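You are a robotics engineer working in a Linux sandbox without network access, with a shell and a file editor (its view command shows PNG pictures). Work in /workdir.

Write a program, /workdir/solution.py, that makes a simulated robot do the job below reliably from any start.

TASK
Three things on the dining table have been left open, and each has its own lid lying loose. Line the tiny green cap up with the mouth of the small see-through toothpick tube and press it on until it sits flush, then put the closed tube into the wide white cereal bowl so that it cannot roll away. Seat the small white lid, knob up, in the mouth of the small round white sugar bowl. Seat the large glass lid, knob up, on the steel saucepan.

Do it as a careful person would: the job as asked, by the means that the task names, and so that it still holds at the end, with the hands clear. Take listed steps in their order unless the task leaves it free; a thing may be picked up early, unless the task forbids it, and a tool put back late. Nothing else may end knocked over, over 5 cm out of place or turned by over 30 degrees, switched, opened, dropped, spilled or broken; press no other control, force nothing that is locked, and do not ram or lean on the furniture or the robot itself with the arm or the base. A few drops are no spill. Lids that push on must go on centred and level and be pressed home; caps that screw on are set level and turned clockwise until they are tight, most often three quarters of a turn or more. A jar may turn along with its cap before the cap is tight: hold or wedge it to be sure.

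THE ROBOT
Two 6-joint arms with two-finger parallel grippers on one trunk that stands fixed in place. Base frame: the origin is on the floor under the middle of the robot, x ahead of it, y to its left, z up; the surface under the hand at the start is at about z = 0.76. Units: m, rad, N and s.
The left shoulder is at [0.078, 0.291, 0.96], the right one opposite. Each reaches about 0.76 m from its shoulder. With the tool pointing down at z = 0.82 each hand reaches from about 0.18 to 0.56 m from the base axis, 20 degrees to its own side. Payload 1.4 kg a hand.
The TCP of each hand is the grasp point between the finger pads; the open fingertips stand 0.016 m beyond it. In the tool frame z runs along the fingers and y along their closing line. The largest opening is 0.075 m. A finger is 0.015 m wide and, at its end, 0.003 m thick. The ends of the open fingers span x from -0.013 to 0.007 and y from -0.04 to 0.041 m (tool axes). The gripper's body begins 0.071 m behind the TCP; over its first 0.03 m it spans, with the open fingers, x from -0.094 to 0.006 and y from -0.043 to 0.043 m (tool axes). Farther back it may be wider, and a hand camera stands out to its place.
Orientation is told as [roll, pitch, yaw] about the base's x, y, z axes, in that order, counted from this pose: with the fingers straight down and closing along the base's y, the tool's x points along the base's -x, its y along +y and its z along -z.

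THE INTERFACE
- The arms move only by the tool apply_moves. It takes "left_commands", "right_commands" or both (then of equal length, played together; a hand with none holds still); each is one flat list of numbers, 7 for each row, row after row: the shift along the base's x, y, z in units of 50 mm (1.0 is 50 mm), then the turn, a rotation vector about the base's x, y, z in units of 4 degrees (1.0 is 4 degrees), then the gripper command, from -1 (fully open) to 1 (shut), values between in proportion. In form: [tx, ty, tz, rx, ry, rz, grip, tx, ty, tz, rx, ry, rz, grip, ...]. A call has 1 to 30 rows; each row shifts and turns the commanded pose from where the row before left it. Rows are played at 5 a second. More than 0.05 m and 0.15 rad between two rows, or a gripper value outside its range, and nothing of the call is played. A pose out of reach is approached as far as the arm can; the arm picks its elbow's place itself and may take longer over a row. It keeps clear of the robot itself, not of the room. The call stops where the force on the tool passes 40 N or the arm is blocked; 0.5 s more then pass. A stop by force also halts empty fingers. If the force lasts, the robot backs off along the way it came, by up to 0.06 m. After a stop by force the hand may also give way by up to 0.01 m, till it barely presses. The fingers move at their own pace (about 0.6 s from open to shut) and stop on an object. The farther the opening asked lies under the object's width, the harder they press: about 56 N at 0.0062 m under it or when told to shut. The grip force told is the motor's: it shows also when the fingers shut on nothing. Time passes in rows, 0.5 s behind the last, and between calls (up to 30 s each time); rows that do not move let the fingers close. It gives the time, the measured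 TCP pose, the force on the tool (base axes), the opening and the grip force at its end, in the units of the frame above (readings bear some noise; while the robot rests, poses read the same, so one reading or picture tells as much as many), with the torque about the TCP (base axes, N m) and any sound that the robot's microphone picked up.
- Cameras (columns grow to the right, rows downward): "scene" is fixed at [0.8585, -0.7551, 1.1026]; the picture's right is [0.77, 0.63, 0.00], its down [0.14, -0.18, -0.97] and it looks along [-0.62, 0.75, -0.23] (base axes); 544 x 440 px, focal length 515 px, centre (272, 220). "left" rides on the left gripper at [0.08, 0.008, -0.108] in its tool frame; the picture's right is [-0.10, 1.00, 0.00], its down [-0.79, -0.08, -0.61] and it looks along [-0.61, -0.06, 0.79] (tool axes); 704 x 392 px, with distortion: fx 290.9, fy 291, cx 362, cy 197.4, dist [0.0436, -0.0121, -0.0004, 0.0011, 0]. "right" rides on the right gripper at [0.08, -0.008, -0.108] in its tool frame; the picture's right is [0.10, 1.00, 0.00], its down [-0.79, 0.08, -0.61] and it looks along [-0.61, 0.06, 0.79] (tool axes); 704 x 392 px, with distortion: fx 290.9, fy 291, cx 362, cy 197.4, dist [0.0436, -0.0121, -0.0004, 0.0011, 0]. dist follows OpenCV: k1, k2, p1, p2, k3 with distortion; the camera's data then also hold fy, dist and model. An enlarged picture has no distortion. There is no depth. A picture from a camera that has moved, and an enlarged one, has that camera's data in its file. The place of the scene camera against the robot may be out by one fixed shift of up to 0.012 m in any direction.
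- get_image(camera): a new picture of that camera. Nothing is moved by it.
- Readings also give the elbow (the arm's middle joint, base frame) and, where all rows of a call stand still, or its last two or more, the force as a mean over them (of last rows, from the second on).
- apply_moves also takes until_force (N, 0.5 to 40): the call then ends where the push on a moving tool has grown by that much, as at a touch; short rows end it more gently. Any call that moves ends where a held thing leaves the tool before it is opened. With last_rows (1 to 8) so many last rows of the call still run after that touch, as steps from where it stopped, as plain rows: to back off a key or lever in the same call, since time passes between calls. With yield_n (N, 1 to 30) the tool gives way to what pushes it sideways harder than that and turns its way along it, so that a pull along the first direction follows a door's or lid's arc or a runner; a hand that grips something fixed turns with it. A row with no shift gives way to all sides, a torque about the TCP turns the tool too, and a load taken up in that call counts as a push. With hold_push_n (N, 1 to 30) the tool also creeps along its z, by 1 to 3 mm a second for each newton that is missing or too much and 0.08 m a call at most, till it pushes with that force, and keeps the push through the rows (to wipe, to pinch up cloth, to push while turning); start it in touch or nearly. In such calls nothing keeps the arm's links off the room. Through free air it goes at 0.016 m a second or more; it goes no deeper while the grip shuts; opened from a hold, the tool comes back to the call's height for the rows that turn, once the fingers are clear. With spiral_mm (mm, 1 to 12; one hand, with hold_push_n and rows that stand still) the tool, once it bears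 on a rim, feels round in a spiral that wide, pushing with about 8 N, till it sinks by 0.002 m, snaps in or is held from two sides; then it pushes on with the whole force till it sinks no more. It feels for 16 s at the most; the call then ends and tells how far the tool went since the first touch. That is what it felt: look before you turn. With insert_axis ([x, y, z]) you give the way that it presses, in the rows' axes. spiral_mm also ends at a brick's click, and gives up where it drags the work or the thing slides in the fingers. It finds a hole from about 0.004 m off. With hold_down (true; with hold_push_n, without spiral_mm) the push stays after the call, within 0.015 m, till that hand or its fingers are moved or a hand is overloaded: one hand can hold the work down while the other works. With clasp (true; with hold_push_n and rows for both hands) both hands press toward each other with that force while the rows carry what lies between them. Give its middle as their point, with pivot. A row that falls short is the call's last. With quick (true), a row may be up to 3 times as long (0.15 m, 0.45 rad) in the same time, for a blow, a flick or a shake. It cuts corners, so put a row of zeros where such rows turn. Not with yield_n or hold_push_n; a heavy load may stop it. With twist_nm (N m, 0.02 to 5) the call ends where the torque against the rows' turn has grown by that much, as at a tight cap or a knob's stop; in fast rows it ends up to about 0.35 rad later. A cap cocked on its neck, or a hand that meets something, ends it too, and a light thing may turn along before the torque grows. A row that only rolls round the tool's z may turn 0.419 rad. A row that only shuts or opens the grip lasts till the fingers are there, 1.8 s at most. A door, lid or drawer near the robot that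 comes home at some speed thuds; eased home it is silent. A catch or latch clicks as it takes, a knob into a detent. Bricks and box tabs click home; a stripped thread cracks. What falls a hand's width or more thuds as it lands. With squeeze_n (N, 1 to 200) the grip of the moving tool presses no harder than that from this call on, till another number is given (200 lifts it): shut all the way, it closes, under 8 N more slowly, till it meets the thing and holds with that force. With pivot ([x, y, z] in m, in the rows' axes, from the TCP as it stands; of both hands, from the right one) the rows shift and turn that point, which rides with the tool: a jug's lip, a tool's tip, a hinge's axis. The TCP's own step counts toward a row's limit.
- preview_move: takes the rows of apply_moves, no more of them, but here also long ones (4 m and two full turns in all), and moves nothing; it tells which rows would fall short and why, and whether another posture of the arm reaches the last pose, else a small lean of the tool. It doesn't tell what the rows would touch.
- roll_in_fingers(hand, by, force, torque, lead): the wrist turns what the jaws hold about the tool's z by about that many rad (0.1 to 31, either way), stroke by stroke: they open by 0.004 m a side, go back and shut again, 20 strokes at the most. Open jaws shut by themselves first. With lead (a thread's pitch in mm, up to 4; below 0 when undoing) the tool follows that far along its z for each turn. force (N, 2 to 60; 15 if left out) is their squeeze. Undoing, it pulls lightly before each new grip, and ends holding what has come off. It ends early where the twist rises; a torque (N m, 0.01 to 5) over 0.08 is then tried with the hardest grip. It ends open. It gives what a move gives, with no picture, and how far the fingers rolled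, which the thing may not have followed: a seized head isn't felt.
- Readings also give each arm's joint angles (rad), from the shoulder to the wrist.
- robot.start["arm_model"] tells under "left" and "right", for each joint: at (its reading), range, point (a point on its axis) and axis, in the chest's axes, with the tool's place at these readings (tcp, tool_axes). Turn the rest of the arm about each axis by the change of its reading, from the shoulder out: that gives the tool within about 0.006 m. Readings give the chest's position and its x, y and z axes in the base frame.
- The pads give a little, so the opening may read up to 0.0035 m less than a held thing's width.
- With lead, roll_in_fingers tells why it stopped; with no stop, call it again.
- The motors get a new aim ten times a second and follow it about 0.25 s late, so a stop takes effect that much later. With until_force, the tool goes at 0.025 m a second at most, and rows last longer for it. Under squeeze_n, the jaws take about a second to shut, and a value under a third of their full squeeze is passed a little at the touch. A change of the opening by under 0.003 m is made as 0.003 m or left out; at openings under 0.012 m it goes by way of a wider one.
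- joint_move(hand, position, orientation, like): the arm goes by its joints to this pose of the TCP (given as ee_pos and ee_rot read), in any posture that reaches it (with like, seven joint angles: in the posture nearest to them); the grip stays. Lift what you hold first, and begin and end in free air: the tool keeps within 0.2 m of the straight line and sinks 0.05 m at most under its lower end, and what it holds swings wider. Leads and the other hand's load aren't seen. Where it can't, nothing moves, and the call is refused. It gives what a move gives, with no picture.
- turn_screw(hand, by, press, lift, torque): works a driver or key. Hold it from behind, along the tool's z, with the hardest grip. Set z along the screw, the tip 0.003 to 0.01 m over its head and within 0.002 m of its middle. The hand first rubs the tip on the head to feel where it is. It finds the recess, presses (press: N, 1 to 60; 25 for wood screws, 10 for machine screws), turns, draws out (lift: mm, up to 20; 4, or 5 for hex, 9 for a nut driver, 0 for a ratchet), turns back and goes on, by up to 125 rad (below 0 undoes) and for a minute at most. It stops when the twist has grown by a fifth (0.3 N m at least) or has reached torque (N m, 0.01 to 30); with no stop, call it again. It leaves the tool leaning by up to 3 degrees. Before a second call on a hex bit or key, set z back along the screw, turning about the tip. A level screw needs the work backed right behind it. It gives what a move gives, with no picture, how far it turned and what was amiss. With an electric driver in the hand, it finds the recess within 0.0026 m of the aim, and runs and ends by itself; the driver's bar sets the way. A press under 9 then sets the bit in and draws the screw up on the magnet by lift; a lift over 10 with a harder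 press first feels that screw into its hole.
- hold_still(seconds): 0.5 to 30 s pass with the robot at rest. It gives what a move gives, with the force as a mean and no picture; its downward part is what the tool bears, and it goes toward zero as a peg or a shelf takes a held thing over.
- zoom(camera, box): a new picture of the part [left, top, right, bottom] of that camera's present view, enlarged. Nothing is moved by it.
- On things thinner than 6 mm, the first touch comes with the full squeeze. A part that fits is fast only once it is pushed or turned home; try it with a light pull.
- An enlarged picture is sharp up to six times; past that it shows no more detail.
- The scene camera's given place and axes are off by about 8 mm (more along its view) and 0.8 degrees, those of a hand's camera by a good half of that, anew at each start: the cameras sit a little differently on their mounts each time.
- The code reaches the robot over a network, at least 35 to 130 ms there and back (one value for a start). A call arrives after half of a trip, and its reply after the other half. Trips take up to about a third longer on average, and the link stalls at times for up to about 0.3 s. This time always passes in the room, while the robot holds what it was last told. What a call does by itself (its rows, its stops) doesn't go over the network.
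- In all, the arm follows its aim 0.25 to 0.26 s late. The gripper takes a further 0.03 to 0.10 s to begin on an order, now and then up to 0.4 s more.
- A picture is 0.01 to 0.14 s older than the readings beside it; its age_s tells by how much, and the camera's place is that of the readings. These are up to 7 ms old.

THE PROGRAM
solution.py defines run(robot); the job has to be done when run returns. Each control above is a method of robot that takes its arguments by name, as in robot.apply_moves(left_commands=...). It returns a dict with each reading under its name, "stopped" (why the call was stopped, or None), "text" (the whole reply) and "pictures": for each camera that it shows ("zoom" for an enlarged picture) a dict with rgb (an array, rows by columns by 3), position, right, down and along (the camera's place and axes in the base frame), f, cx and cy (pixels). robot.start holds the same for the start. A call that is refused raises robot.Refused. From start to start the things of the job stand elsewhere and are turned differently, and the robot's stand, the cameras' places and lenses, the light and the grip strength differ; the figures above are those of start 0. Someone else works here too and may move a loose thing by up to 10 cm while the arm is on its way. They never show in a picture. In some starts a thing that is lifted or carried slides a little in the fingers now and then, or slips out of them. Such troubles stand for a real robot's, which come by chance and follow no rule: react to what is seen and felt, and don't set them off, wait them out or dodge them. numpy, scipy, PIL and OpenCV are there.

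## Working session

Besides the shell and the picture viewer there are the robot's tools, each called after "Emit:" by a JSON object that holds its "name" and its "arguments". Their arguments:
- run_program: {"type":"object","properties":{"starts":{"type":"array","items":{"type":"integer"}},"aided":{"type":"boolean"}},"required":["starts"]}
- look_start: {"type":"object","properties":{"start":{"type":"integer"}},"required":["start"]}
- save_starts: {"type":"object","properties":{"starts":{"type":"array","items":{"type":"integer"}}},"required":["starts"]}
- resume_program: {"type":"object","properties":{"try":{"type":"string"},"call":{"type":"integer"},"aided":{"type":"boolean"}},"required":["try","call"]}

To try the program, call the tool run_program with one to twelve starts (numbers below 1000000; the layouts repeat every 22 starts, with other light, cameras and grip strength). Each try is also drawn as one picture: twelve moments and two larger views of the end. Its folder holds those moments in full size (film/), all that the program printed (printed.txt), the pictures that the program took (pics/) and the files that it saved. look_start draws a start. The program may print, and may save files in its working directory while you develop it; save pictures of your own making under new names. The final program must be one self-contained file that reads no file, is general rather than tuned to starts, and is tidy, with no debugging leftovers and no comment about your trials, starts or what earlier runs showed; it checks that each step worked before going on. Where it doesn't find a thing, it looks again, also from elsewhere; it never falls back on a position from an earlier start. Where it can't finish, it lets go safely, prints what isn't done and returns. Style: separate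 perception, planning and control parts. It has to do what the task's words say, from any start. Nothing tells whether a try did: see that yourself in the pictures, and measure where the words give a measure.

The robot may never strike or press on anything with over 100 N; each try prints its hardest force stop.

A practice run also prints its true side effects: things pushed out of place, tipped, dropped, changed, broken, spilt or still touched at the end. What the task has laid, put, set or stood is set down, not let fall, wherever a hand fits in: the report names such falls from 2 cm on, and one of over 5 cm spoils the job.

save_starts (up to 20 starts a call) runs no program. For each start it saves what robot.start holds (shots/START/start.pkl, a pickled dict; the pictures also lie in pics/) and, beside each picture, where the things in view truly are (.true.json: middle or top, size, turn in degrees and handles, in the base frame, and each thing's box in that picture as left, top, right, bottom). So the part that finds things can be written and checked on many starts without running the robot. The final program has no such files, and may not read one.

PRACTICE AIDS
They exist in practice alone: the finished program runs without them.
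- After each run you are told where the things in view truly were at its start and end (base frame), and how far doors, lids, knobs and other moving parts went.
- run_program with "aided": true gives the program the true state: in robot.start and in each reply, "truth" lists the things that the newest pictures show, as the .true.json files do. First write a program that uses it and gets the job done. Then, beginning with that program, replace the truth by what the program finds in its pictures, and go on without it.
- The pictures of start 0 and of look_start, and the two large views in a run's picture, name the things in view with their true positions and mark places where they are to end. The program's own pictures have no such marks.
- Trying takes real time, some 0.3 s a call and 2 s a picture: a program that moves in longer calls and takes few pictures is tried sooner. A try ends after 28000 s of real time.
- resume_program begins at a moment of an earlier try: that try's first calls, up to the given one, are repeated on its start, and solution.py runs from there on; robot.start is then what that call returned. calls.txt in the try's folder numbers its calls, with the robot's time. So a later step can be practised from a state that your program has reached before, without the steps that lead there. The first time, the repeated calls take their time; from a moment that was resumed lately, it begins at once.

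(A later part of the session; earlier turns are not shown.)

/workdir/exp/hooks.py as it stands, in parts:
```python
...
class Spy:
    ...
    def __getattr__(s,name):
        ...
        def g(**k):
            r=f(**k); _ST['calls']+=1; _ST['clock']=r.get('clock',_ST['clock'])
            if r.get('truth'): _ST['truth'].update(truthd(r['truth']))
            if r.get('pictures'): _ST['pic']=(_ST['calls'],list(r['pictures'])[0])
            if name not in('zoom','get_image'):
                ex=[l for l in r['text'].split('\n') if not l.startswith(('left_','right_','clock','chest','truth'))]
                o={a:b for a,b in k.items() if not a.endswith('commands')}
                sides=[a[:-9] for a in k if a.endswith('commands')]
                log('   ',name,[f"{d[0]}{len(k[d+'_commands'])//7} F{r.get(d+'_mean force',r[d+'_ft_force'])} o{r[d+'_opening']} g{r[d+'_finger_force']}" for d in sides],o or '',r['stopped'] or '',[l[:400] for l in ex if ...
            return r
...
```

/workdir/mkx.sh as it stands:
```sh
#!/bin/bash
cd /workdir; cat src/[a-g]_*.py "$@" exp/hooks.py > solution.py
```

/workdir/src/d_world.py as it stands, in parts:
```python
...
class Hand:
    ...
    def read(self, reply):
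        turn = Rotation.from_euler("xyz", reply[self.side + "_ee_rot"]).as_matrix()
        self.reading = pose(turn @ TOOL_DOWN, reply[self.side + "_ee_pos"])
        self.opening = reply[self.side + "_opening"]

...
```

Emit:
{"name": "run_program", "arguments": {"starts": [17], "aided": true}}

```text
start 17: the program ran to its end; ended at 93 s after 76 calls; force stops 0; side effects: pick tube is still touched; pick tube/cap is still touched; picture: runs/006_start17/film.png
truly, at the start (base frame, m): sugar bowl lid middle [0.419, -0.182, 0.778], turned -77.0 degrees; sugar bowl middle [0.528, -0.304, 0.792], turned 19.0 degrees; toothpick tube middle [0.475, -0.001, 0.77], turned 90.0 degrees; cereal bowl middle [0.58, -0.01, 0.794], turned 90.0 degrees; saucepan lid middle [0.317, 0.33, 0.789], turned 124.0 degrees; saucepan middle [0.58, 0.313, 0.809], turned 90.0 degrees; lid middle [0.45, 0.09, 0.769], turned 90.0 degrees; lid middle [0.55, -0.755, 0.997], turned 90.0 degrees; orange flask middle [0.55, -0.755, 0.884], turned 90.0 degrees
truly, at the end (base frame, m): sugar bowl lid middle [0.419, -0.182, 0.778], turned -77.0 degrees; sugar bowl middle [0.528, -0.304, 0.792], turned 19.0 degrees; toothpick tube middle [0.438, -0.073, 0.799], turned 177.0 degrees; cereal bowl middle [0.58, -0.01, 0.794], turned 90.0 degrees; saucepan lid middle [0.317, 0.33, 0.789], turned 124.0 degrees; saucepan middle [0.58, 0.313, 0.809], turned 90.0 degrees; lid middle [0.441, -0.041, 0.808], turned 156.0 degrees; bag of snacks middle [0.854, -0.004, 0.792]
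```

```bash
cd /workdir && cut -c1-330 runs/006_start17/log.txt
```

```text
[  0   0.0] #0 track l cereal bowl OK f291 q[0.82 0.28 0.26] c0.86 innov [ 13.8 -14.4   6.3] 2.6 at [ 0.5804 -0.0102  0.7941] ax [ 0. -0.  1.] err [ 0.4 -0.2  0.1] 0.2s
[  0   0.0] #1 track l sugar lid OK f291 q[0.78 0.78] c1.00 innov [-0.7  0.8  1.7] 0.1 at [ 0.4192 -0.1822  0.778 ] ax [ 0. -0.  1.] err [ 0.2 -0.2  0. ] 0.1s
[  0   0.0] #2 track l sugar bowl OK f291 q[0.71] c1.00 innov [ 0.2 -0.9 -1.7] 0.1 at [ 0.5275 -0.3038  0.7925] ax [0. 0. 1.] err [-0.5  0.2  0.5] 0.1s
[  0   0.0] #3 track l glass lid OK f291 q[0.47 0.45] c0.94 innov [ 0.4  0.6 -0.5] 0.0 at [0.3171 0.3301 0.7891] ax [-0.  0.  1.] err [0.1 0.1 0.1] 0.2s
[  0   0.0] #4 track l saucepan OK f291 q[0.56] c0.44 innov [-0.5  2.5  1.3] 0.0 at [0.5818 0.2296 0.8052] ax [0. 0. 1.] err [ 1.8 -0.4 -3.8] 0.1s
[  0   0.0] #5 track l cap OK f291 q[0.88] c1.00 innov [0.8 1.4 1.6] 0.0 at [0.4515 0.0905 0.7689] ax [-0.  0.  1.] err [ 1.5  0.5 -0.1] 0.0s
[  0   0.0] #6 track r cereal bowl OK f291 q[0.79 0.79 0.79] c0.82 innov [-18.1   6.5  12.3] 0.8 at [ 0.5795 -0.01    0.7941] ax [ 0. -0.  1.] err [-0.5 -0.   0.1] 0.2s
[  0   0.0] #7 track r sugar lid OK f291 q[0.81] c1.00 innov [0.8 1.6 3.7] 0.3 at [ 0.4196 -0.1821  0.778 ] ax [0. 0. 1.] err [ 0.6 -0.1  0. ] 0.1s
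[  0   0.0] #8 track r sugar bowl OK f291 q[0.63] c0.44 innov [-0.7  0.6 -2.9] 0.4 at [ 0.5276 -0.3036  0.7925] ax [0. 0. 1.] err [-0.4  0.4  0.5] 0.1s
[  0   0.0] #9 track r glass lid MISS f291 q[] c0.00  0.0s
[  0   0.0] #10 track r saucepan OK f291 q[0.72] c0.40 innov [ 1.3  0.3 -2.5] 0.3 at [0.5816 0.2299 0.8052] ax [0. 0. 1.] err [ 1.6 -0.1 -3.8] 0.1s
[  0   0.0] #11 track r cap OK f291 q[0.84] c1.00 innov [-0.4 -1.8  0.5] 0.3 at [0.4507 0.0903 0.7688] ax [-0.  0.  1.] err [ 0.7  0.3 -0.2] 0.0s
[  1   5.0]     apply_moves ['l15 F[5.05, -0.63, 1.75] o0.0749 g0.1']   ["left joints allow a turn about the tool's z of: [1.745, -2.443]"]
[  2   5.0] #12 track l cereal bowl OK f291 q[0.83 0.83] c0.67 innov [-0.8 -0.8  1. ] 0.1 at [ 0.58   -0.0103  0.794 ] ax [ 0. -0.  1.] err [ 0.  -0.3  0. ] 0.1s
[  2   5.0] #13 track l sugar lid OK f291 q[0.67] c1.00 innov [-1.9  1.8  1.4] 0.4 at [ 0.4194 -0.1824  0.7781] ax [ 0. -0.  1.] err [ 0.4 -0.4  0.1] 0.1s
[  2   5.0] #14 track l sugar bowl OK f291 q[0.68] c1.00 innov [-0.1 -0.7  0.3] 0.2 at [ 0.5275 -0.304   0.7925] ax [0. 0. 1.] err [-0.5 -0.   0.5] 0.1s
[  2   5.0] #15 track l glass lid MISS f291 q[] c0.00  0.1s
[  2   5.0] #16 track l saucepan OK f291 q[0.63] c0.93 innov [-1.5  1.2  0.4] 0.1 at [0.5832 0.2296 0.8054] ax [0. 0. 1.] err [ 3.2 -0.4 -3.6] 0.1s
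[  2   5.0] #17 track l cap OK f291 q[0.86] c1.00 innov [-0.2  0.2  0.7] 0.0 at [0.451  0.0902 0.7689] ax [-0.  0.  1.] err [ 1.   0.2 -0.1] 0.1s
[  3  11.5]     apply_moves ['r26 F[-0.62, -0.55, 2.18] o0.0749 g0.1']   ["right joints allow a turn about the tool's z of: [1.222, -2.793]"]
[  4  11.5] #18 track r cereal bowl OK f291 q[0.79 0.79] c0.81 innov [ 3.   1.7 -3.6] 0.6 at [ 0.58   -0.0102  0.7937] ax [-0. -0.  1.] err [-0.  -0.2 -0.3] 0.2s
[  4  11.5] #19 track r sugar lid MISS f291 q[0.92 0.92] c0.24  0.1s
[  4  11.5] #20 track r sugar bowl MISS f291 q[0.82 0.82] c0.18  0.1s
[  4  11.5] #21 track r glass lid MISS f291 q[] c0.00  0.1s
[  4  11.5] #22 track r saucepan OK f291 q[0.64] c0.49 innov [-0.1  0.5 -1.9] 0.3 at [0.5829 0.2295 0.8054] ax [ 0. -0.  1.] err [ 2.9 -0.5 -3.6] 0.1s
[  4  11.5] #23 track r cap OK f291 q[0.89] c1.00 innov [ 0.2 -0.2  0.9] 0.1 at [0.4508 0.0901 0.7689] ax [-0.  0.  1.] err [ 0.8  0.1 -0.1] 0.1s
[  5  11.5] #24 track r tube OK f1225 q[0.63 0.63] c1.00 innov [0.6 0.1 0.6] 0.3 at [ 0.4753 -0.0004  0.7704] ax [ 1.  0. -0.] err [0.3 0.6 0.4] 0.3s
[  6  14.0]     apply_moves ['r4 F[-1.49, -0.63, 2.2] o0.0399 g0.2']   ["right joints allow a turn about the tool's z of: [1.396, -2.793]"]
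[  7  14.0] #25 track r tube OK f1175 q[0.63 0.62] c1.00 innov [-0.6 -0.3  0.5] 0.1 at [ 0.4754 -0.0004  0.7704] ax [ 1.  0. -0.] err [0.4 0.6 0.4] 0.3s
[  8  15.8]     apply_moves ['r4 F[-5.03, -3.73, 0.95] o0.0399 g0.2']   ["right joints allow a turn about the tool's z of: [1.396, -2.793]"]
[  9  15.8] #26 track r tube OK f1139 q[0.67 0.67] c1.00 innov [0.  0.2 0.1] 0.0 at [ 0.4754 -0.0004  0.7704] ax [ 1.  0. -0.] err [0.4 0.6 0.4] 0.3s
[  9  15.8] settle [ 6.1  1.1 -9.5] [ 0.3 -0.1  0. ]
[ 10  17.1]     apply_moves ['r2 F[-4.7, -3.0, 1.2] o0.0399 g0.1']   ["right joints allow a turn about the tool's z of: [1.396, -2.793]"]
[ 10  17.1] settle [ 1.3 -1.  -0.8] [ 0.1 -0.   0.1]
[ 11  18.1]     apply_moves ['r2 F[-4.6, -2.5, 1.0] o0.0399 g0.0']   ["right joints allow a turn about the tool's z of: [1.396, -2.793]"]
[ 11  18.1] settle [-0.3 -0.7 -0.5] [0.1 0.  0.2]
[ 12  18.1] #27 track r tube OK f1095 q[0.69 0.69] c1.00 innov [-0.2 -0.3 -0.1] 0.1 at [ 0.4754 -0.0004  0.7704] ax [ 1.  0. -0.] err [0.4 0.6 0.4] 0.3s
[ 12  18.1] settle [-0.5 -0.5 -1. ] [0.1 0.1 0. ]
[ 13  19.5]     apply_moves ['r2 F[1.7, 3.3, 0.3] o0.0399 g0.1']   ["right joints allow a turn about the tool's z of: [1.396, -2.793]"]
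[ 13  19.5] settle [-2.6 -0.9 -0.2] [-0.5  0.3 -0.2]
[ 14  20.5]     apply_moves ['r2 F[3.4, 3.0, 1.1] o0.0399 g0.0']   ["right joints allow a turn about the tool's z of: [1.396, -2.793]"]
[ 14  20.5] settle [-1.7 -0.4  1. ] [-0.4  0.1 -0.2]
[ 15  21.5]     apply_moves ['r2 F[0.7, 1.1, 2.0] o0.0399 g0.1']   ["right joints allow a turn about the tool's z of: [1.396, -2.793]"]
[ 15  21.5] settle [-1.1 -1.2  1.1] [-0.4  0.1  0. ]
[ 16  22.5]     apply_moves ['r2 F[1.2, -0.6, 0.3] o0.0399 g0.1']   ["right joints allow a turn about the tool's z of: [1.396, -2.793]"]
[ 16  22.5] settle [-0.7 -1.3  1. ] [-0.4  0.   0.1]
[ 17  23.4]     apply_moves ['r2 F[-1.3, -1.8, -1.0] o0.0399 g0.3']   ["right joints allow a turn about the tool's z of: [1.396, -2.793]"]
[ 17  23.4] settle [0.2 0.2 0.9] [0.  0.  0.1]
[ 17  23.4] local before [-0.6  0.2 -0.7]
[ 18  26.0]     apply_moves ['r3 F[-1.04, -1.04, 0.04] o0.0201 g17.0'] {'squeeze_n': 20}  ["right joints allow a turn about the tool's z of: [1.396, -2.793]"]
[ 19  27.6]     apply_moves ['r5 F[0.02, -1.2, -2.64] o0.0201 g17.1']   ["right joints allow a turn about the tool's z of: [1.396, -2.793]"]
[ 20  27.6] #28 track r tube OK f1095 q[0.57 0.57] c0.61 innov [ 0.1  0.5 -0.8] 0.1 at [ 0.4606 -0.0045  0.8096] ax [ 1.    0.01 -0.02] err [-0.4  2.5  0.6] 0.3s
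[ 20  27.6] local after [ 0.1  0.1 -0.8] [ 0.  -0.1  0.1]
[ 21  31.9]     apply_moves ['r16 F[3.11, 1.5, 0.76] o0.0201 g17.5']   ["right joints allow a turn about the tool's z of: [2.269, -1.92]"]
[ 22  35.9]     apply_moves ['l17 F[0.58, 0.14, 1.9] o0.0749 g0.0']   ["left joints allow a turn about the tool's z of: [2.269, -1.92]"]
[ 23  35.9] #29 track l cereal bowl OK f291 q[0.82] c0.77 innov [ 0.9  6.3 -1. ] 0.2 at [ 0.5801 -0.0105  0.7938] ax [ 0. -0.  1.] err [ 0.1 -0.5 -0.2] 0.1s
[ 23  35.9] #30 track l sugar lid OK f291 q[0.75] c1.00 innov [-0.3  0.2 -0. ] 0.1 at [ 0.4193 -0.1827  0.7781] ax [ 0. -0.  1.] err [ 0.3 -0.7  0.1] 0.1s
[ 23  35.9] #31 track l sugar bowl OK f291 q[0.5] c0.81 innov [-0.  -0.1 -0.3] 0.0 at [ 0.5274 -0.3047  0.7926] ax [0. 0. 1.] err [-0.6 -0.7  0.6] 0.1s
[ 23  35.9] #32 track l glass lid MISS f291 q[] c0.00  0.0s
[ 23  35.9] #33 track l saucepan MISS f291 q[0.67] c0.25  0.1s
[ 23  35.9] #34 track l cap OK f291 q[0.87] c1.00 innov [0.8 0.9 1.6] 0.1 at [0.4513 0.0898 0.7689] ax [-0.  0.  1.] err [ 1.3 -0.2 -0.1] 0.0s
[ 24  35.9] #35 track l cap OK f1712 q[0.82 0.82] c1.00 innov [-0.   0.3 -0.1] 0.0 at [0.4514 0.0897 0.7689] ax [-0.  0.  1.] err [ 1.4 -0.3 -0.1] 0.2s
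[ 25  38.0]     apply_moves ['l4 F[1.25, -0.46, 1.81] o0.0419 g0.1']   ["left joints allow a turn about the tool's z of: [2.269, -1.92]"]
[ 26  38.0] #36 track l cap OK f1477 q[0.81 0.31] c1.00 innov [1.  1.6 0.7] 0.1 at [0.4515 0.0897 0.7689] ax [-0.  0.  1.] err [ 1.5 -0.3 -0.1] 0.2s
[ 27  39.8]     apply_moves ['l4 F[-4.52, 1.74, 1.2] o0.0419 g0.0']   ["left joints allow a turn about the tool's z of: [2.094, -1.92]"]
[ 28  39.8] #37 track l cap OK f1355 q[0.8 0.8] c1.00 innov [0.3 1.2 0.8] 0.1 at [0.4515 0.0896 0.7689] ax [-0.  0.  1.] err [ 1.5 -0.4 -0.1] 0.2s
[ 28  39.8] settle [  4.4  -1.6 -10.8] [-0.  -0.2 -0.2]
[ 29  41.2]     apply_moves ['l2 F[-2.8, 0.8, 1.4] o0.0419 g0.0']   ["left joints allow a turn about the tool's z of: [2.094, -1.92]"]
[ 29  41.2] settle [ 0.4  0.9 -1.4] [0.2 0.3 0. ]
[ 30  42.1]     apply_moves ['l2 F[-4.3, 2.3, 0.7] o0.0419 g0.0']   ["left joints allow a turn about the tool's z of: [2.094, -1.92]"]
[ 30  42.1] settle [-1.1  1.6 -0.8] [0.  0.3 0.1]
[ 31  43.1]     apply_moves ['l2 F[-3.9, 2.4, 1.5] o0.0419 g0.0']   ["left joints allow a turn about the tool's z of: [2.094, -1.92]"]
[ 31  43.1] settle [-1.1  0.7  0.4] [ 0.1 -0.1 -0. ]
[ 32  44.1]     apply_moves ['l2 F[-2.6, 1.7, 0.8] o0.0419 g0.0']   ["left joints allow a turn about the tool's z of: [2.094, -1.92]"]
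[ 32  44.1] settle [-1.2  0.5  0.4] [ 0.1 -0.1 -0. ]
[ 33  45.1]     apply_moves ['l2 F[1.9, -0.6, 0.7] o0.0419 g0.1']   ["left joints allow a turn about the tool's z of: [2.094, -1.92]"]
[ 33  45.1] settle [-1.5  0.   0.5] [ 0.  -0.   0.3]
[ 34  46.1]     apply_moves ['l2 F[2.8, -1.5, 1.9] o0.0419 g0.1']   ["left joints allow a turn about the tool's z of: [2.094, -1.92]"]
[ 35  46.1] #38 track l cap OK f1251 q[0.78 0.75] c1.00 innov [0.1 1.4 0.9] 0.1 at [0.4516 0.0896 0.7689] ax [-0.  0.  1.] err [ 1.6 -0.4 -0.1] 0.2s
[ 35  46.1] settle [ 0.  -0.6  1.5] [-0.   0.   0.3]
[ 36  47.4]     apply_moves ['l2 F[1.9, -1.3, 1.3] o0.0419 g0.2']   ["left joints allow a turn about the tool's z of: [2.269, -1.92]"]
[ 36  47.4] settle [ 0.1 -0.6  1.7] [-0.1 -0.1  0.1]
[ 37  48.4]     apply_moves ['l2 F[2.9, -1.2, 0.3] o0.0419 g0.0']   ["left joints allow a turn about the tool's z of: [2.269, -1.92]"]
[ 37  48.4] settle [ 0.4 -0.5  1.6] [-0.  -0.1  0.1]
[ 38  49.4]     apply_moves ['l2 F[0.8, 0.0, -0.1] o0.0419 g0.0']   ["left joints allow a turn about the tool's z of: [2.269, -1.92]"]
[ 38  49.4] settle [0.8 0.  1.4] [-0.  -0.1  0.1]
[ 39  50.4]     apply_moves ['l2 F[3.4, -2.6, -1.8] o0.0419 g0.0']   ["left joints allow a turn about the tool's z of: [2.269, -1.92]"]
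[ 39  50.4] settle [ 0.5 -0.6  1.1] [-0.1 -0.2 -0.1]
[ 40  51.3]     apply_moves ['l2 F[3.9, -1.4, -1.4] o0.0419 g0.0']   ["left joints allow a turn about the tool's z of: [2.269, -1.92]"]
[ 40  51.3] settle [1.1 0.2 0.9] [-0.2 -0.2  0. ]
[ 41  52.3]     apply_moves ['l2 F[3.7, -2.0, -1.1] o0.0419 g0.1']   ["left joints allow a turn about the tool's z of: [2.269, -1.92]"]
[ 41  52.3] local before [-1.5 -0.4 -0.1]
[ 42  54.9]     apply_moves ['l3 F[2.38, -1.38, -0.81] o0.0218 g17.8'] {'squeeze_n': 20}  ["left joints allow a turn about the tool's z of: [2.269, -1.92]"]
[ 43  56.5]     apply_moves ['l5 F[1.41, -0.2, -2.19] o0.0218 g17.8']   ["left joints allow a turn about the tool's z of: [2.269, -1.92]"]
[ 44  56.5] #39 track l cap OK f1211 q[0.79 0.07] c0.49 innov [0.1 2.1 2.2] 0.7 at [0.4429 0.0948 0.8097] ax [ 0.01 -0.    1.  ] err [ 2.9 -1.2  0.7] 0.2s
[ 44  56.5] local after [-3.  -0.2  0.3] [ 0.  -0.7 -0. ]
[ 45  60.7]     apply_moves ['l16 F[4.38, -1.37, 0.63] o0.0218 g17.8']   ["left joints allow a turn about the tool's z of: [1.92, -2.269]"]
[ 46  65.5]     apply_moves ['r17 F[-1.02, -0.63, 1.23] o0.0201 g17.2']   ["right joints allow a turn about the tool's z of: [3.142, -0.873]"]
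[ 47  70.3]     apply_moves ['l21 F[-0.12, -0.4, 1.56] o0.0218 g17.7']   ["left joints allow a turn about the tool's z of: [3.316, -0.873]"]
[ 48  71.7]     apply_moves ['l4 F[-2.68, 1.57, 2.99] o0.0218 g17.4']   ["left joints allow a turn about the tool's z of: [3.316, -0.873]"]
[ 49  71.7] #40 track r tube OK f850 q[0.45] c0.61 innov [ 0.  -0.2  0.2] 0.1 at [ 0.426  -0.0174  0.8191] ax [0.   0.97 0.25] err [-2.   2.6  2.1] 0.1s
[ 49  71.7] #41 track r cap OK f850 q[0.84 0.11] c0.51 innov [ 6.8  1.2 -0.3] 0.5 at [0.4219 0.0458 0.8404] ax [0.01 0.97 0.25] err [ 0.9 -5.2  1.4] 0.2s
[ 49  71.7] cap in tube frame [-3.6  8.3 82.6] [ 0.1 -0.8]
[ 50  71.7] #42 track l cap OK f707 q[0.83] c0.48 innov [0.  0.1 0.3] 0.5 at [0.4221 0.0449 0.8399] ax [0.02 0.97 0.25] err [ 1.1 -6.1  0.9] 0.1s
[ 50  71.7] #43 track l tube MISS f707 q[0.35 0.32] c0.72  0.2s
[ 50  71.7] cap in tube frame [-3.5  8.2 81.7] [ 0.3 -1. ]
[ 51  73.9]     apply_moves ['l4 F[-1.67, 1.36, 2.29] o0.0218 g17.7']   ["left joints allow a turn about the tool's z of: [3.316, -0.698]"]
[ 52  73.9] #44 track r tube OK f889 q[0.43] c0.61 innov [ 0.  -0.1  0.2] 0.1 at [ 0.4287 -0.0171  0.8179] ax [0.   0.97 0.26] err [0.7 2.9 0.9] 0.1s
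[ 52  73.9] #45 track r cap OK f889 q[0.81 0.8 ] c0.74 innov [-0.2  0.4  2.9] 0.0 at [0.4294 0.0311 0.8335] ax [0.01 0.97 0.25] err [ 1.4 -3.9  0.5] 0.1s
[ 52  73.9] cap in tube frame [-2.3  0.3 67.9] [ 0.1 -0.2]
[ 53  73.9] #46 track l cap OK f694 q[0.86] c0.48 innov [0.  0.  0.1] 0.3 at [0.4297 0.0303 0.833 ] ax [0.01 0.97 0.25] err [ 1.7 -4.7 -0. ] 0.1s
[ 53  73.9] #47 track l tube MISS f694 q[0.33 0.3 ] c0.76  0.2s
[ 53  73.9] cap in tube frame [-2.1  0.1 67.1] [ 0.2 -0.3]
[ 54  75.8]     apply_moves ['l3 F[-3.03, 1.95, 3.28] o0.0218 g18.3']   ["left joints allow a turn about the tool's z of: [3.316, -0.698]"]
[ 55  75.8] #48 track r tube OK f910 q[0.44] c0.61 innov [-0.  -0.   0.1] 0.1 at [ 0.4286 -0.0183  0.8178] ax [0.01 0.97 0.26] err [0.6 1.7 0.8] 0.1s
[ 55  75.8] #49 track r cap OK f910 q[0.77 0.77] c0.75 innov [ 0.3 -0.1  0.9] 0.0 at [0.4288 0.0227 0.8321] ax [0.01 0.97 0.25] err [ 1.8 -3.3  1.1] 0.1s
[ 55  75.8] cap in tube frame [-2.9  1.2 59.8] [ 0.2 -0.2]
[ 56  75.8] #50 track l cap OK f728 q[0.85] c0.49 innov [0.  0.  0.1] 0.1 at [0.4289 0.0219 0.8319] ax [0.01 0.97 0.25] err [ 1.9 -4.1  0.9] 0.1s
[ 56  75.8] #51 track l tube MISS f728 q[0.36 0.3 ] c0.69  0.2s
[ 56  75.8] cap in tube frame [-3.   1.1 59. ] [ 0.3 -0.3]
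[ 57  77.8]     apply_moves ['l3 F[-3.19, 1.59, 1.39] o0.0218 g17.7']   ["left joints allow a turn about the tool's z of: [3.316, -0.698]"]
[ 58  77.8] #52 track r tube OK f904 q[0.43] c0.61 innov [-0.  -0.   0.1] 0.1 at [ 0.4286 -0.0185  0.8178] ax [0.01 0.97 0.26] err [0.6 1.5 0.8] 0.1s
[ 58  77.8] #53 track r cap OK f904 q[0.74 0.74] c0.84 innov [0.2 0.  0.6] 0.1 at [0.4296 0.0196 0.8318] ax [0.01 0.97 0.25] err [ 1.6 -3.4  0.8] 0.2s
[ 58  77.8] cap in tube frame [-3.8  0.5 56.8] [ 0.2 -0.3]
[ 59  77.8] #54 track l cap OK f733 q[0.86] c0.47 innov [0. 0. 0.] 0.1 at [0.4297 0.0189 0.8316] ax [0.01 0.97 0.25] err [ 1.7 -4.1  0.6] 0.1s
[ 59  77.8] #55 track l tube MISS f733 q[0.37 0.36] c0.67  0.2s
[ 59  77.8] cap in tube frame [-3.7  0.4 56.1] [ 0.2 -0.3]
[ 60  77.8] settle [-0.6 -2.1 -4.3] [0.3 0.4 0.4]
[ 61  79.7]     apply_moves ['l2 F[0.5, 0.4, 0.8] o0.0218 g17.2']   ["left joints allow a turn about the tool's z of: [3.316, -0.698]"]
[ 61  79.7] settle [-1.2 -1.1  0.5] [ 0.   0.  -0.3]
[ 62  80.7]     apply_moves ['l2 F[0.1, 1.2, 1.6] o0.0218 g17.7']   ["left joints allow a turn about the tool's z of: [3.316, -0.698]"]
[ 62  80.7] settle [-0.3  0.8  1.1] [-0.   0.1 -0.1]
[ 63  81.7]     apply_moves ['l2 F[0.9, 0.4, -0.7] o0.0218 g18.4']   ["left joints allow a turn about the tool's z of: [3.316, -0.698]"]
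[ 64  81.7] #56 track r tube OK f990 q[0.47] c0.61 innov [ 0. -0.  0.] 0.1 at [ 0.4285 -0.0187  0.8176] ax [0.01 0.97 0.26] err [1.5 1.3 0.6] 0.1s
[ 64  81.7] #57 track r cap OK f990 q[0.67 0.67] c0.73 innov [ 0.4 -0.3  0.7] 0.1 at [0.4275 0.017  0.8248] ax [0.01 0.97 0.26] err [ 1.5 -3.   0.8] 0.1s
[ 64  81.7] cap in tube frame [ 2.7  0.9 52.6] [-0.1  0.2]
[ 65  81.7] #58 track l cap OK f757 q[0.84] c0.47 innov [0. 0. 0.] 0.1 at [0.4275 0.0163 0.8242] ax [0.01 0.97 0.26] err [ 1.5 -3.7  0.2] 0.1s
[ 65  81.7] #59 track l tube MISS f757 q[0.35 0.35] c0.59  0.2s
[ 65  81.7] cap in tube frame [ 3.   0.9 51.8] [-0.2  0.1]
[ 65  81.7] settle [1.6 0.5 2.8] [-0.2 -0.3 -0.2]
[ 66  83.4]     apply_moves ['l2 F[-0.6, -0.8, -1.3] o0.0218 g17.7']   ["left joints allow a turn about the tool's z of: [3.316, -0.698]"]
[ 66  83.4] settle [ 3.  -1.6  4.7] [-0.5 -1.   0.1]
[ 67  84.4]     apply_moves ['l2 F[-0.5, -0.1, -2.0] o0.0218 g17.9']   ["left joints allow a turn about the tool's z of: [3.316, -0.698]"]
[ 67  84.4] settle [ 1.  -0.2  1.8] [-0.2 -0.5  0. ]
[ 68  85.4]     apply_moves ['l2 F[-0.5, -0.7, -1.6] o0.0218 g18.0']   ["left joints allow a turn about the tool's z of: [3.316, -0.698]"]
[ 69  85.4] #60 track r tube OK f957 q[0.43] c0.61 innov [-0. -0.  0.] 0.0 at [ 0.4284 -0.0188  0.8173] ax [0.01 0.97 0.26] err [1.4 1.2 0.3] 0.1s
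[ 69  85.4] #61 track r cap OK f957 q[0.73 0.72] c0.84 innov [ 0.6 -0.3  0.6] 0.0 at [0.4291 0.0161 0.8268] ax [0.01 0.97 0.26] err [ 2.1 -2.9  0.8] 0.1s
[ 69  85.4] cap in tube frame [-0.2  0.1 52.4] [ 0.1 -0. ]
[ 70  85.4] #62 track l cap OK f752 q[0.85] c0.49 innov [-0.  0.  0.] 0.1 at [0.4295 0.0156 0.8264] ax [0.01 0.97 0.25] err [ 2.5 -3.4  0.4] 0.1s
[ 70  85.4] #63 track l tube MISS f752 q[0.35 0.35] c0.58  0.2s
[ 70  85.4] cap in tube frame [ 0.  -0.4 51.8] [ 0.1 -0. ]
[ 71  88.9]     apply_moves ['l11 F[-3.62, 4.45, 3.27] o0.0218 g17.6'] {'hold_push_n': 8, 'insert_axis': [-0.011259110073301498, -0.9665908920043179, -0.2560767071302156]}  ["left joints allow a turn about the tool's z of: [3.491, -0.698]"]
[ 72  88.9] #64 track r tube OK f918 q[0.54 0.54] c0.46 innov [-0.1  0.   0.9] 0.7 at [ 0.4311 -0.0272  0.8138] ax [0.02 0.97 0.23] err [1.1 2.8 0.8] 0.3s
[ 72  88.9] #65 track r cap OK f918 q[0.72 0.71] c0.62 innov [0.5 0.1 1.3] 0.0 at [ 0.433  -0.0016  0.8267] ax [-0.    0.97  0.25] err [ 1.  -2.6  0.7] 0.1s
[ 72  88.9] cap in tube frame [-6.4  0.2 44.3] [-0.8  1.2]
[ 73  88.9] #66 track l cap OK f777 q[0.85 0.85] c0.49 innov [-0.1 -0.1  0.3] 0.2 at [ 0.433  -0.0025  0.8265] ax [0.   0.97 0.25] err [ 1.  -3.5  0.5] 0.2s
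[ 73  88.9] #67 track l tube MISS f777 q[0.36 0.36] c0.46  0.2s
[ 73  88.9] cap in tube frame [-6.4  0.4 43.5] [-0.7  1. ]
[ 74  92.7]     apply_moves ['l11 F[-5.32, 11.84, 5.99] o0.0218 g17.7'] {'hold_push_n': 25, 'insert_axis': [-0.017053110091818084, -0.9719904477475256, -0.23440085521124457]}  ["left joints allow a turn about the tool's z of: [3.491, -0.524]"]
[ 75  92.7] #68 track r tube OK f911 q[0.52 0.52] c0.46 innov [0.  0.  0.7] 0.3 at [ 0.4372 -0.0666  0.7988] ax [0.06 0.99 0.09] err [-0.8  6.4 -0.2] 0.3s
[ 75  92.7] #69 track r cap OK f911 q[0.4  0.35] c0.60 innov [ 1.9  1.  -1. ] 1.3 at [ 0.4417 -0.0467  0.8104] ax [-0.    0.97  0.25] err [ 0.7 -5.7  2.4] 0.2s
[ 75  92.7] cap in tube frame [-9.3 -1.  37.2] [-7.9  5.7]
[ 76  92.7] #70 track l cap OK f777 q[0.5 0.5] c0.48 innov [0.4 0.3 0.7] 0.6 at [ 0.4422 -0.0475  0.81  ] ax [0.01 0.97 0.24] err [ 1.2 -6.5  2. ] 0.2s
[ 76  92.7] #71 track l tube MISS f777 q[0.2  0.12] c0.35  0.2s
[ 76  92.7] cap in tube frame [-9.2 -1.2 36.6] [-7.7  5.2]
```

View /workdir/runs/006_start17/film.png

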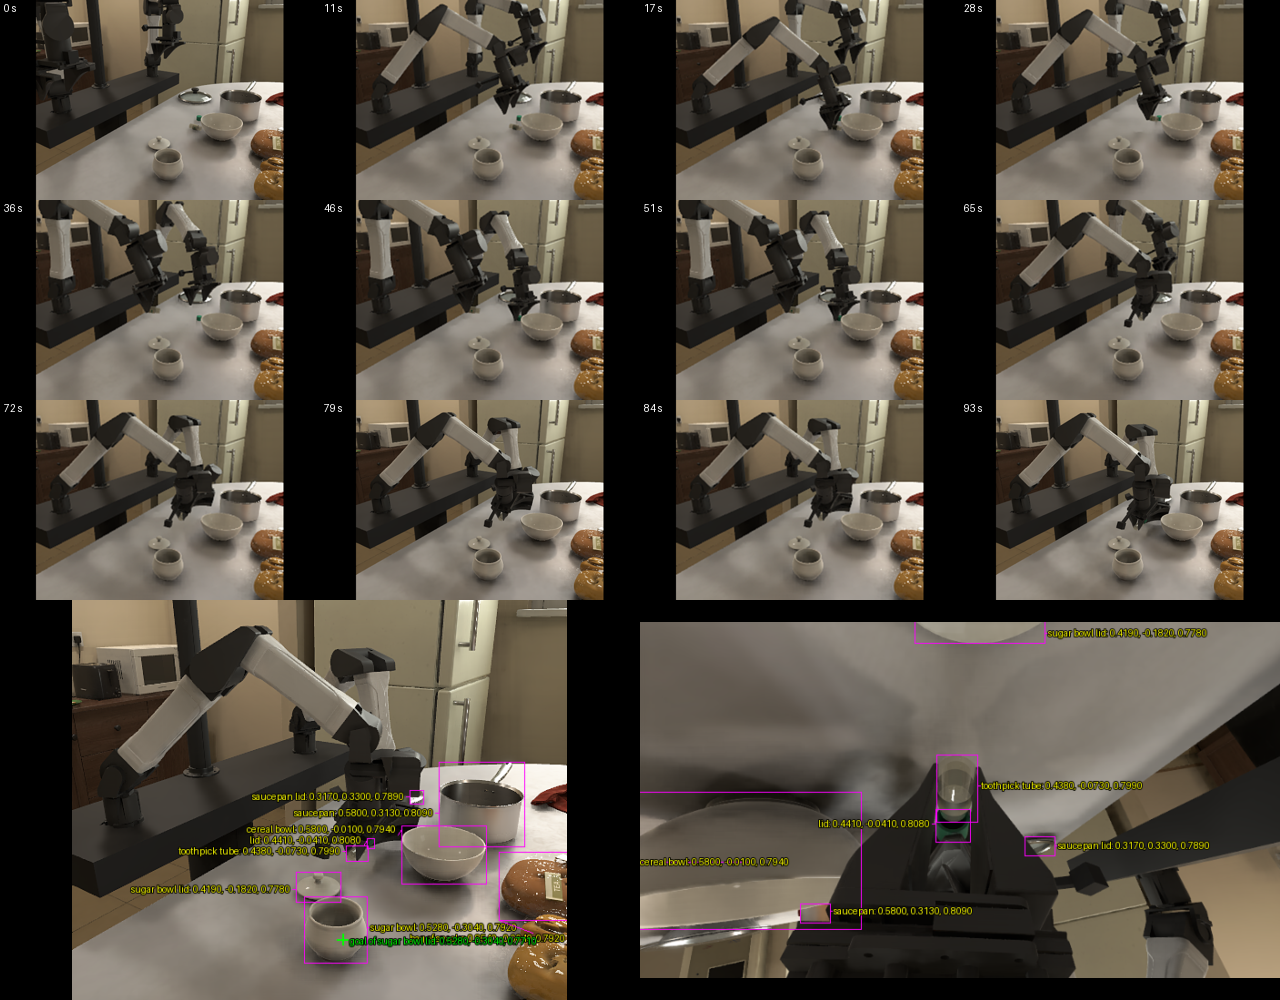

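```bash
cd /workdir && python3 show.py 006_start17 24 27 28 38 39 41 43 60n 61 62n 63
```

```text
Traceback (most recent call last):
  File "/workdir/show.py", line 20, in <module>
    r=rec[int(a.rstrip('n'))]; v=View(loadpic(d,r['pic'],r['side'])); h=W.hands[r['side']]; th=W.things[r['thing']]
                                      ~~~~~~~^^^^^^^^^^^^^^^^^^^^^^
  File "/workdir/show.py", line 5, in loadpic
    f=f'{d}/pics/%03d_%s'%(pic if pic else (0,side)); p=json.load(open(f+'.json')); p['rgb']=cv2.imread(f+'.png')[:,:,::-1]; return p
                                                                  ~~~~^^^^^^^^^^^
FileNotFoundError: [Errno 2] No such file or directory: '/workdir/runs/006_start17/pics/005_zoom.json'
```

View /workdir/v/a.png

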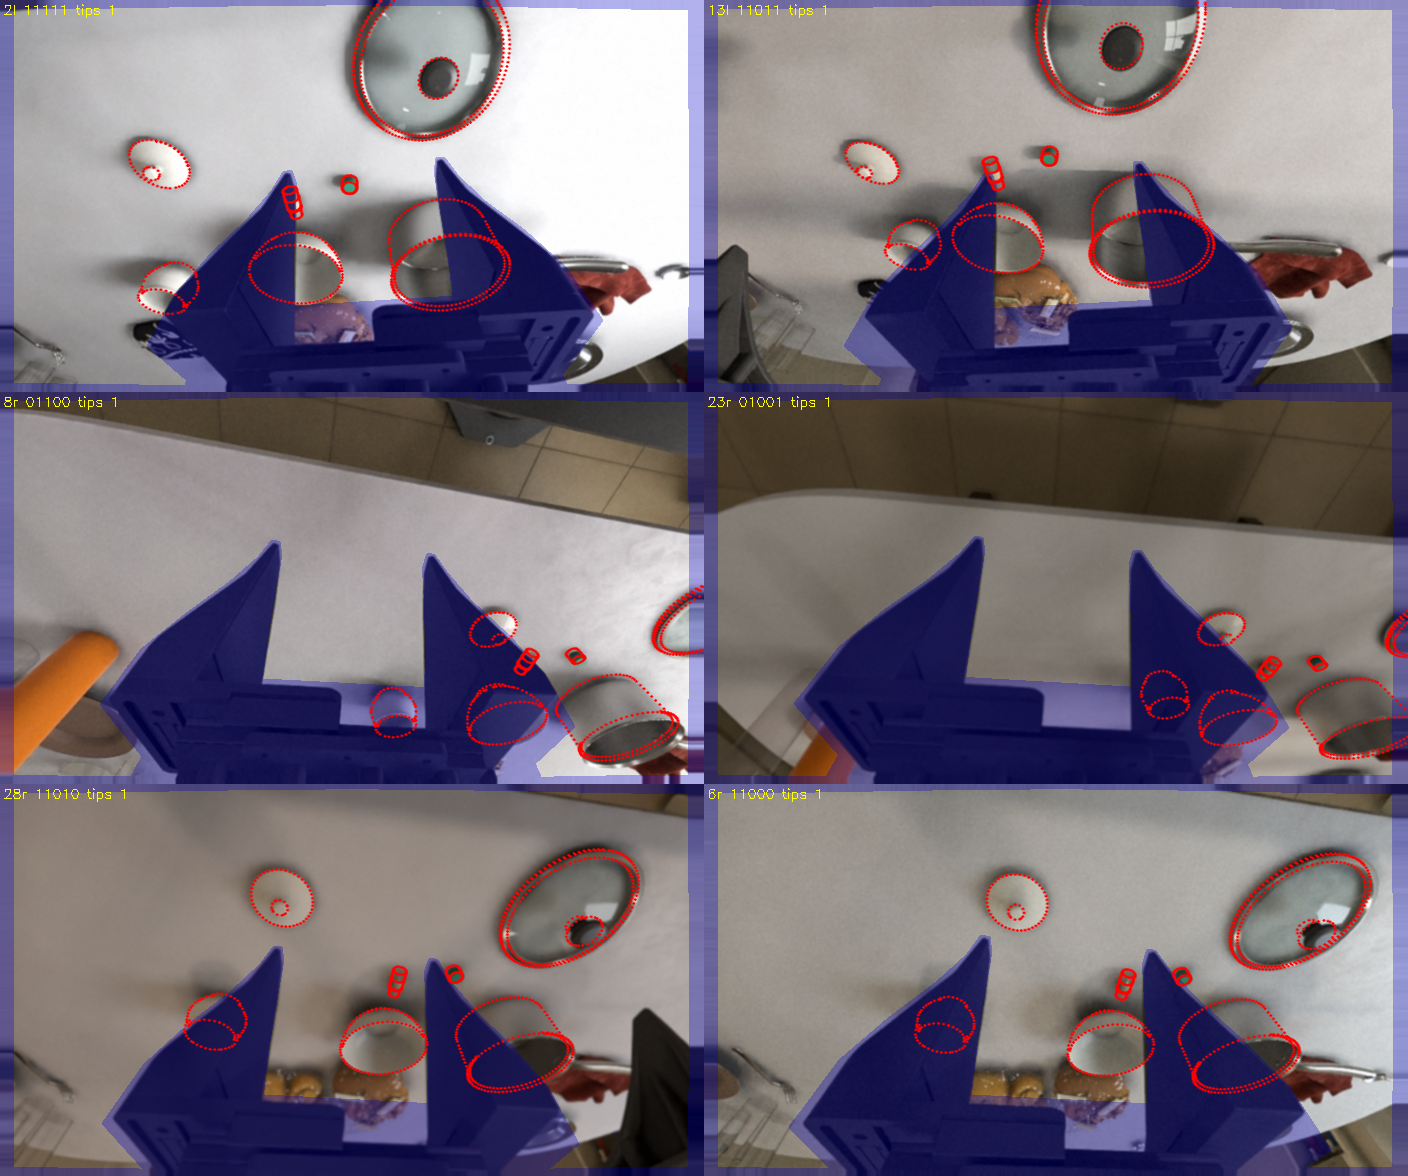

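```bash
cd /workdir && ls runs/006_start17/pics | grep png | tr '\n' ' '; head -8 runs/006_start17/calls.txt
```

```text
000_left.png 000_right.png 000_scene.png 002_left.png 006_right.png 007_zoom.png 009_zoom.png 011_zoom.png 015_zoom.png 025_zoom.png 029_left.png 030_zoom.png 032_zoom.png 034_zoom.png 042_zoom.png 054_zoom.png 061_zoom.png 062_zoom.png 064_zoom.png 065_zoom.png 067_zoom.png 068_zoom.png 071_zoom.png 072_zoom.png 073_scene.png 077_zoom.png 078_zoom.png 083_zoom.png 084_zoom.png 086_zoom.png 087_zoom.png 090_zoom.png 091_zoom.png 1 5.0 s apply_moves
2 5.0 s get_image
3 11.5 s apply_moves
4 11.6 s get_image
5 12.3 s zoom
6 14.0 s apply_moves
7 14.1 s zoom
8 15.8 s apply_moves
```

```bash
cd /workdir && python3 - <<'EOF'
s=open('show.py').read()
s=s.replace("""    f=f'{d}/pics/%03d_%s'%(pic if pic else (0,side)); p=""","""    if pic:
        calls=[int(l.split()[0]) for l in open(d+'/calls.txt') if l.split()[-1] in('zoom','get_image')]
        fs=sorted([x for x in glob.glob(d+'/pics/*.png') if not os.path.basename(x).startswith('000')],key=lambda x:int(os.path.basename(x).split('_')[0]))
        f=fs[calls.index(pic[0])][:-4]
    else: f=f'{d}/pics/000_{side}'
    p=""")
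open('show.py','w').write(s)
s=open('exp/hooks.py').read()
s=s.replace("('left_','right_','clock','chest','truth')","('left_','right_','clock','chest','truth','left joints allow','right joints allow')")
open('exp/hooks.py','w').write(s)
EOF
python3 show.py 006_start17 24 27 28 39 60n 61 62n 63
```

```text
(no output)
```

View /workdir/v/a.png

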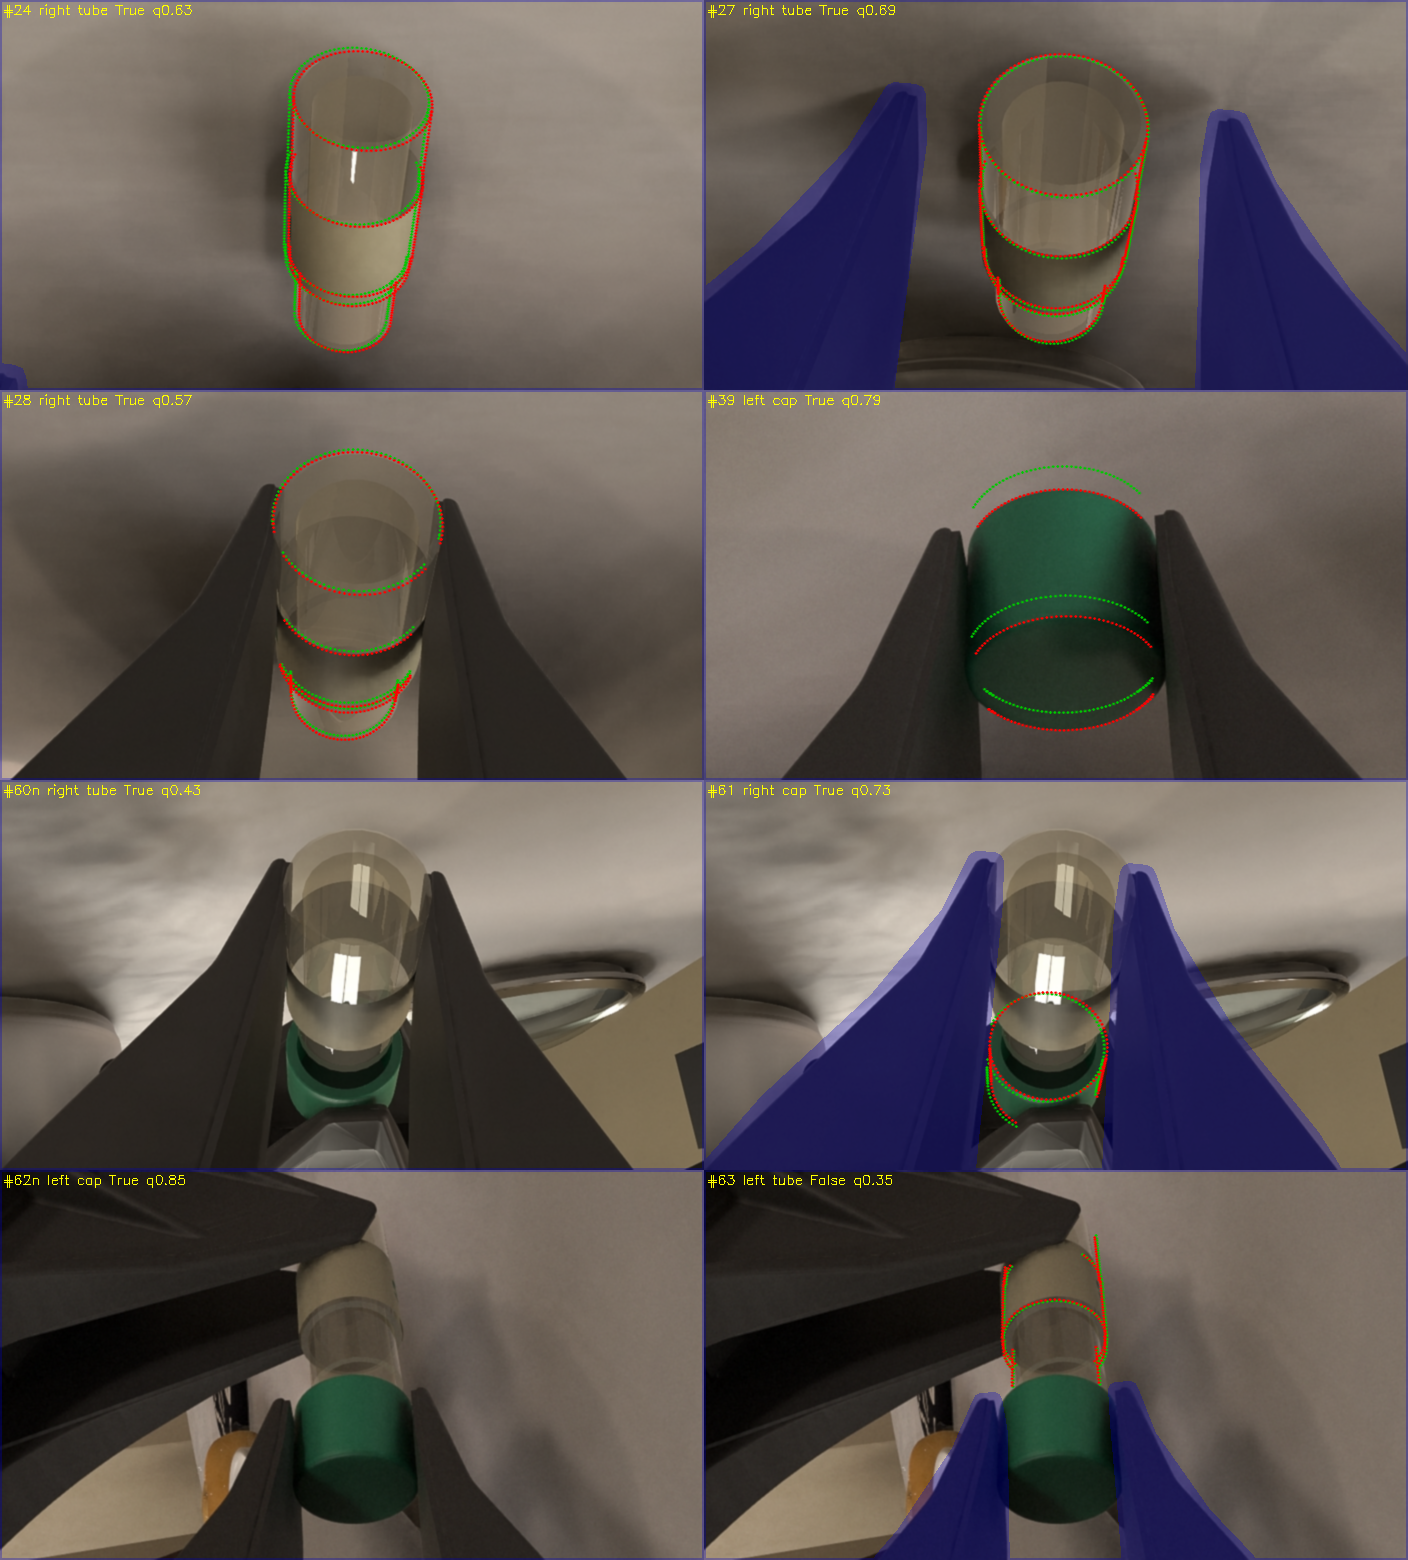

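```bash
cd /workdir && cat > crop.py <<'EOF'
# crop.py rundir cols scale name:x0,y0,x1,y1 ...  (contrast stretched)
import sys,cv2,numpy as np,glob
d=sorted(glob.glob(f'/workdir/runs/*{sys.argv[1]}'))[-1]; cols=int(sys.argv[2]); sc=float(sys.argv[3]); ims=[]
for a in sys.argv[4:]:
    n,b=a.split(':'); x0,y0,x1,y1=map(int,b.split(',')); im=cv2.imread(glob.glob(f'{d}/pics/{n}_*.png')[0])[y0:y1,x0:x1].astype(float)
    lo,hi=np.percentile(im,[1,98]); im=((im-lo)/(hi-lo)*255).clip(0,255).astype(np.uint8)
    im=cv2.resize(im,None,fx=sc,fy=sc,interpolation=cv2.INTER_CUBIC); cv2.putText(im,n,(3,14),0,0.5,(0,255,255),1); ims.append(im)
H=max(i.shape[0] for i in ims);W=max(i.shape[1] for i in ims)
res=[cv2.copyMakeBorder(i,0,H-i.shape[0],0,W-i.shape[1],0) for i in ims]
while len(res)%cols: res.append(np.zeros_like(res[0]))
cv2.imwrite('/workdir/v/a.png',np.vstack([np.hstack(res[k:k+cols]) for k in range(0,len(res),cols)]))
EOF
python3 crop.py 006_start17 4 1.8 007:255,20,455,370 015:255,20,455,370 061:255,20,455,370 062:255,20,455,370 086:255,20,455,370 087:255,20,455,370 090:255,20,455,370 091:255,20,455,370
```

```text
(no output)
```

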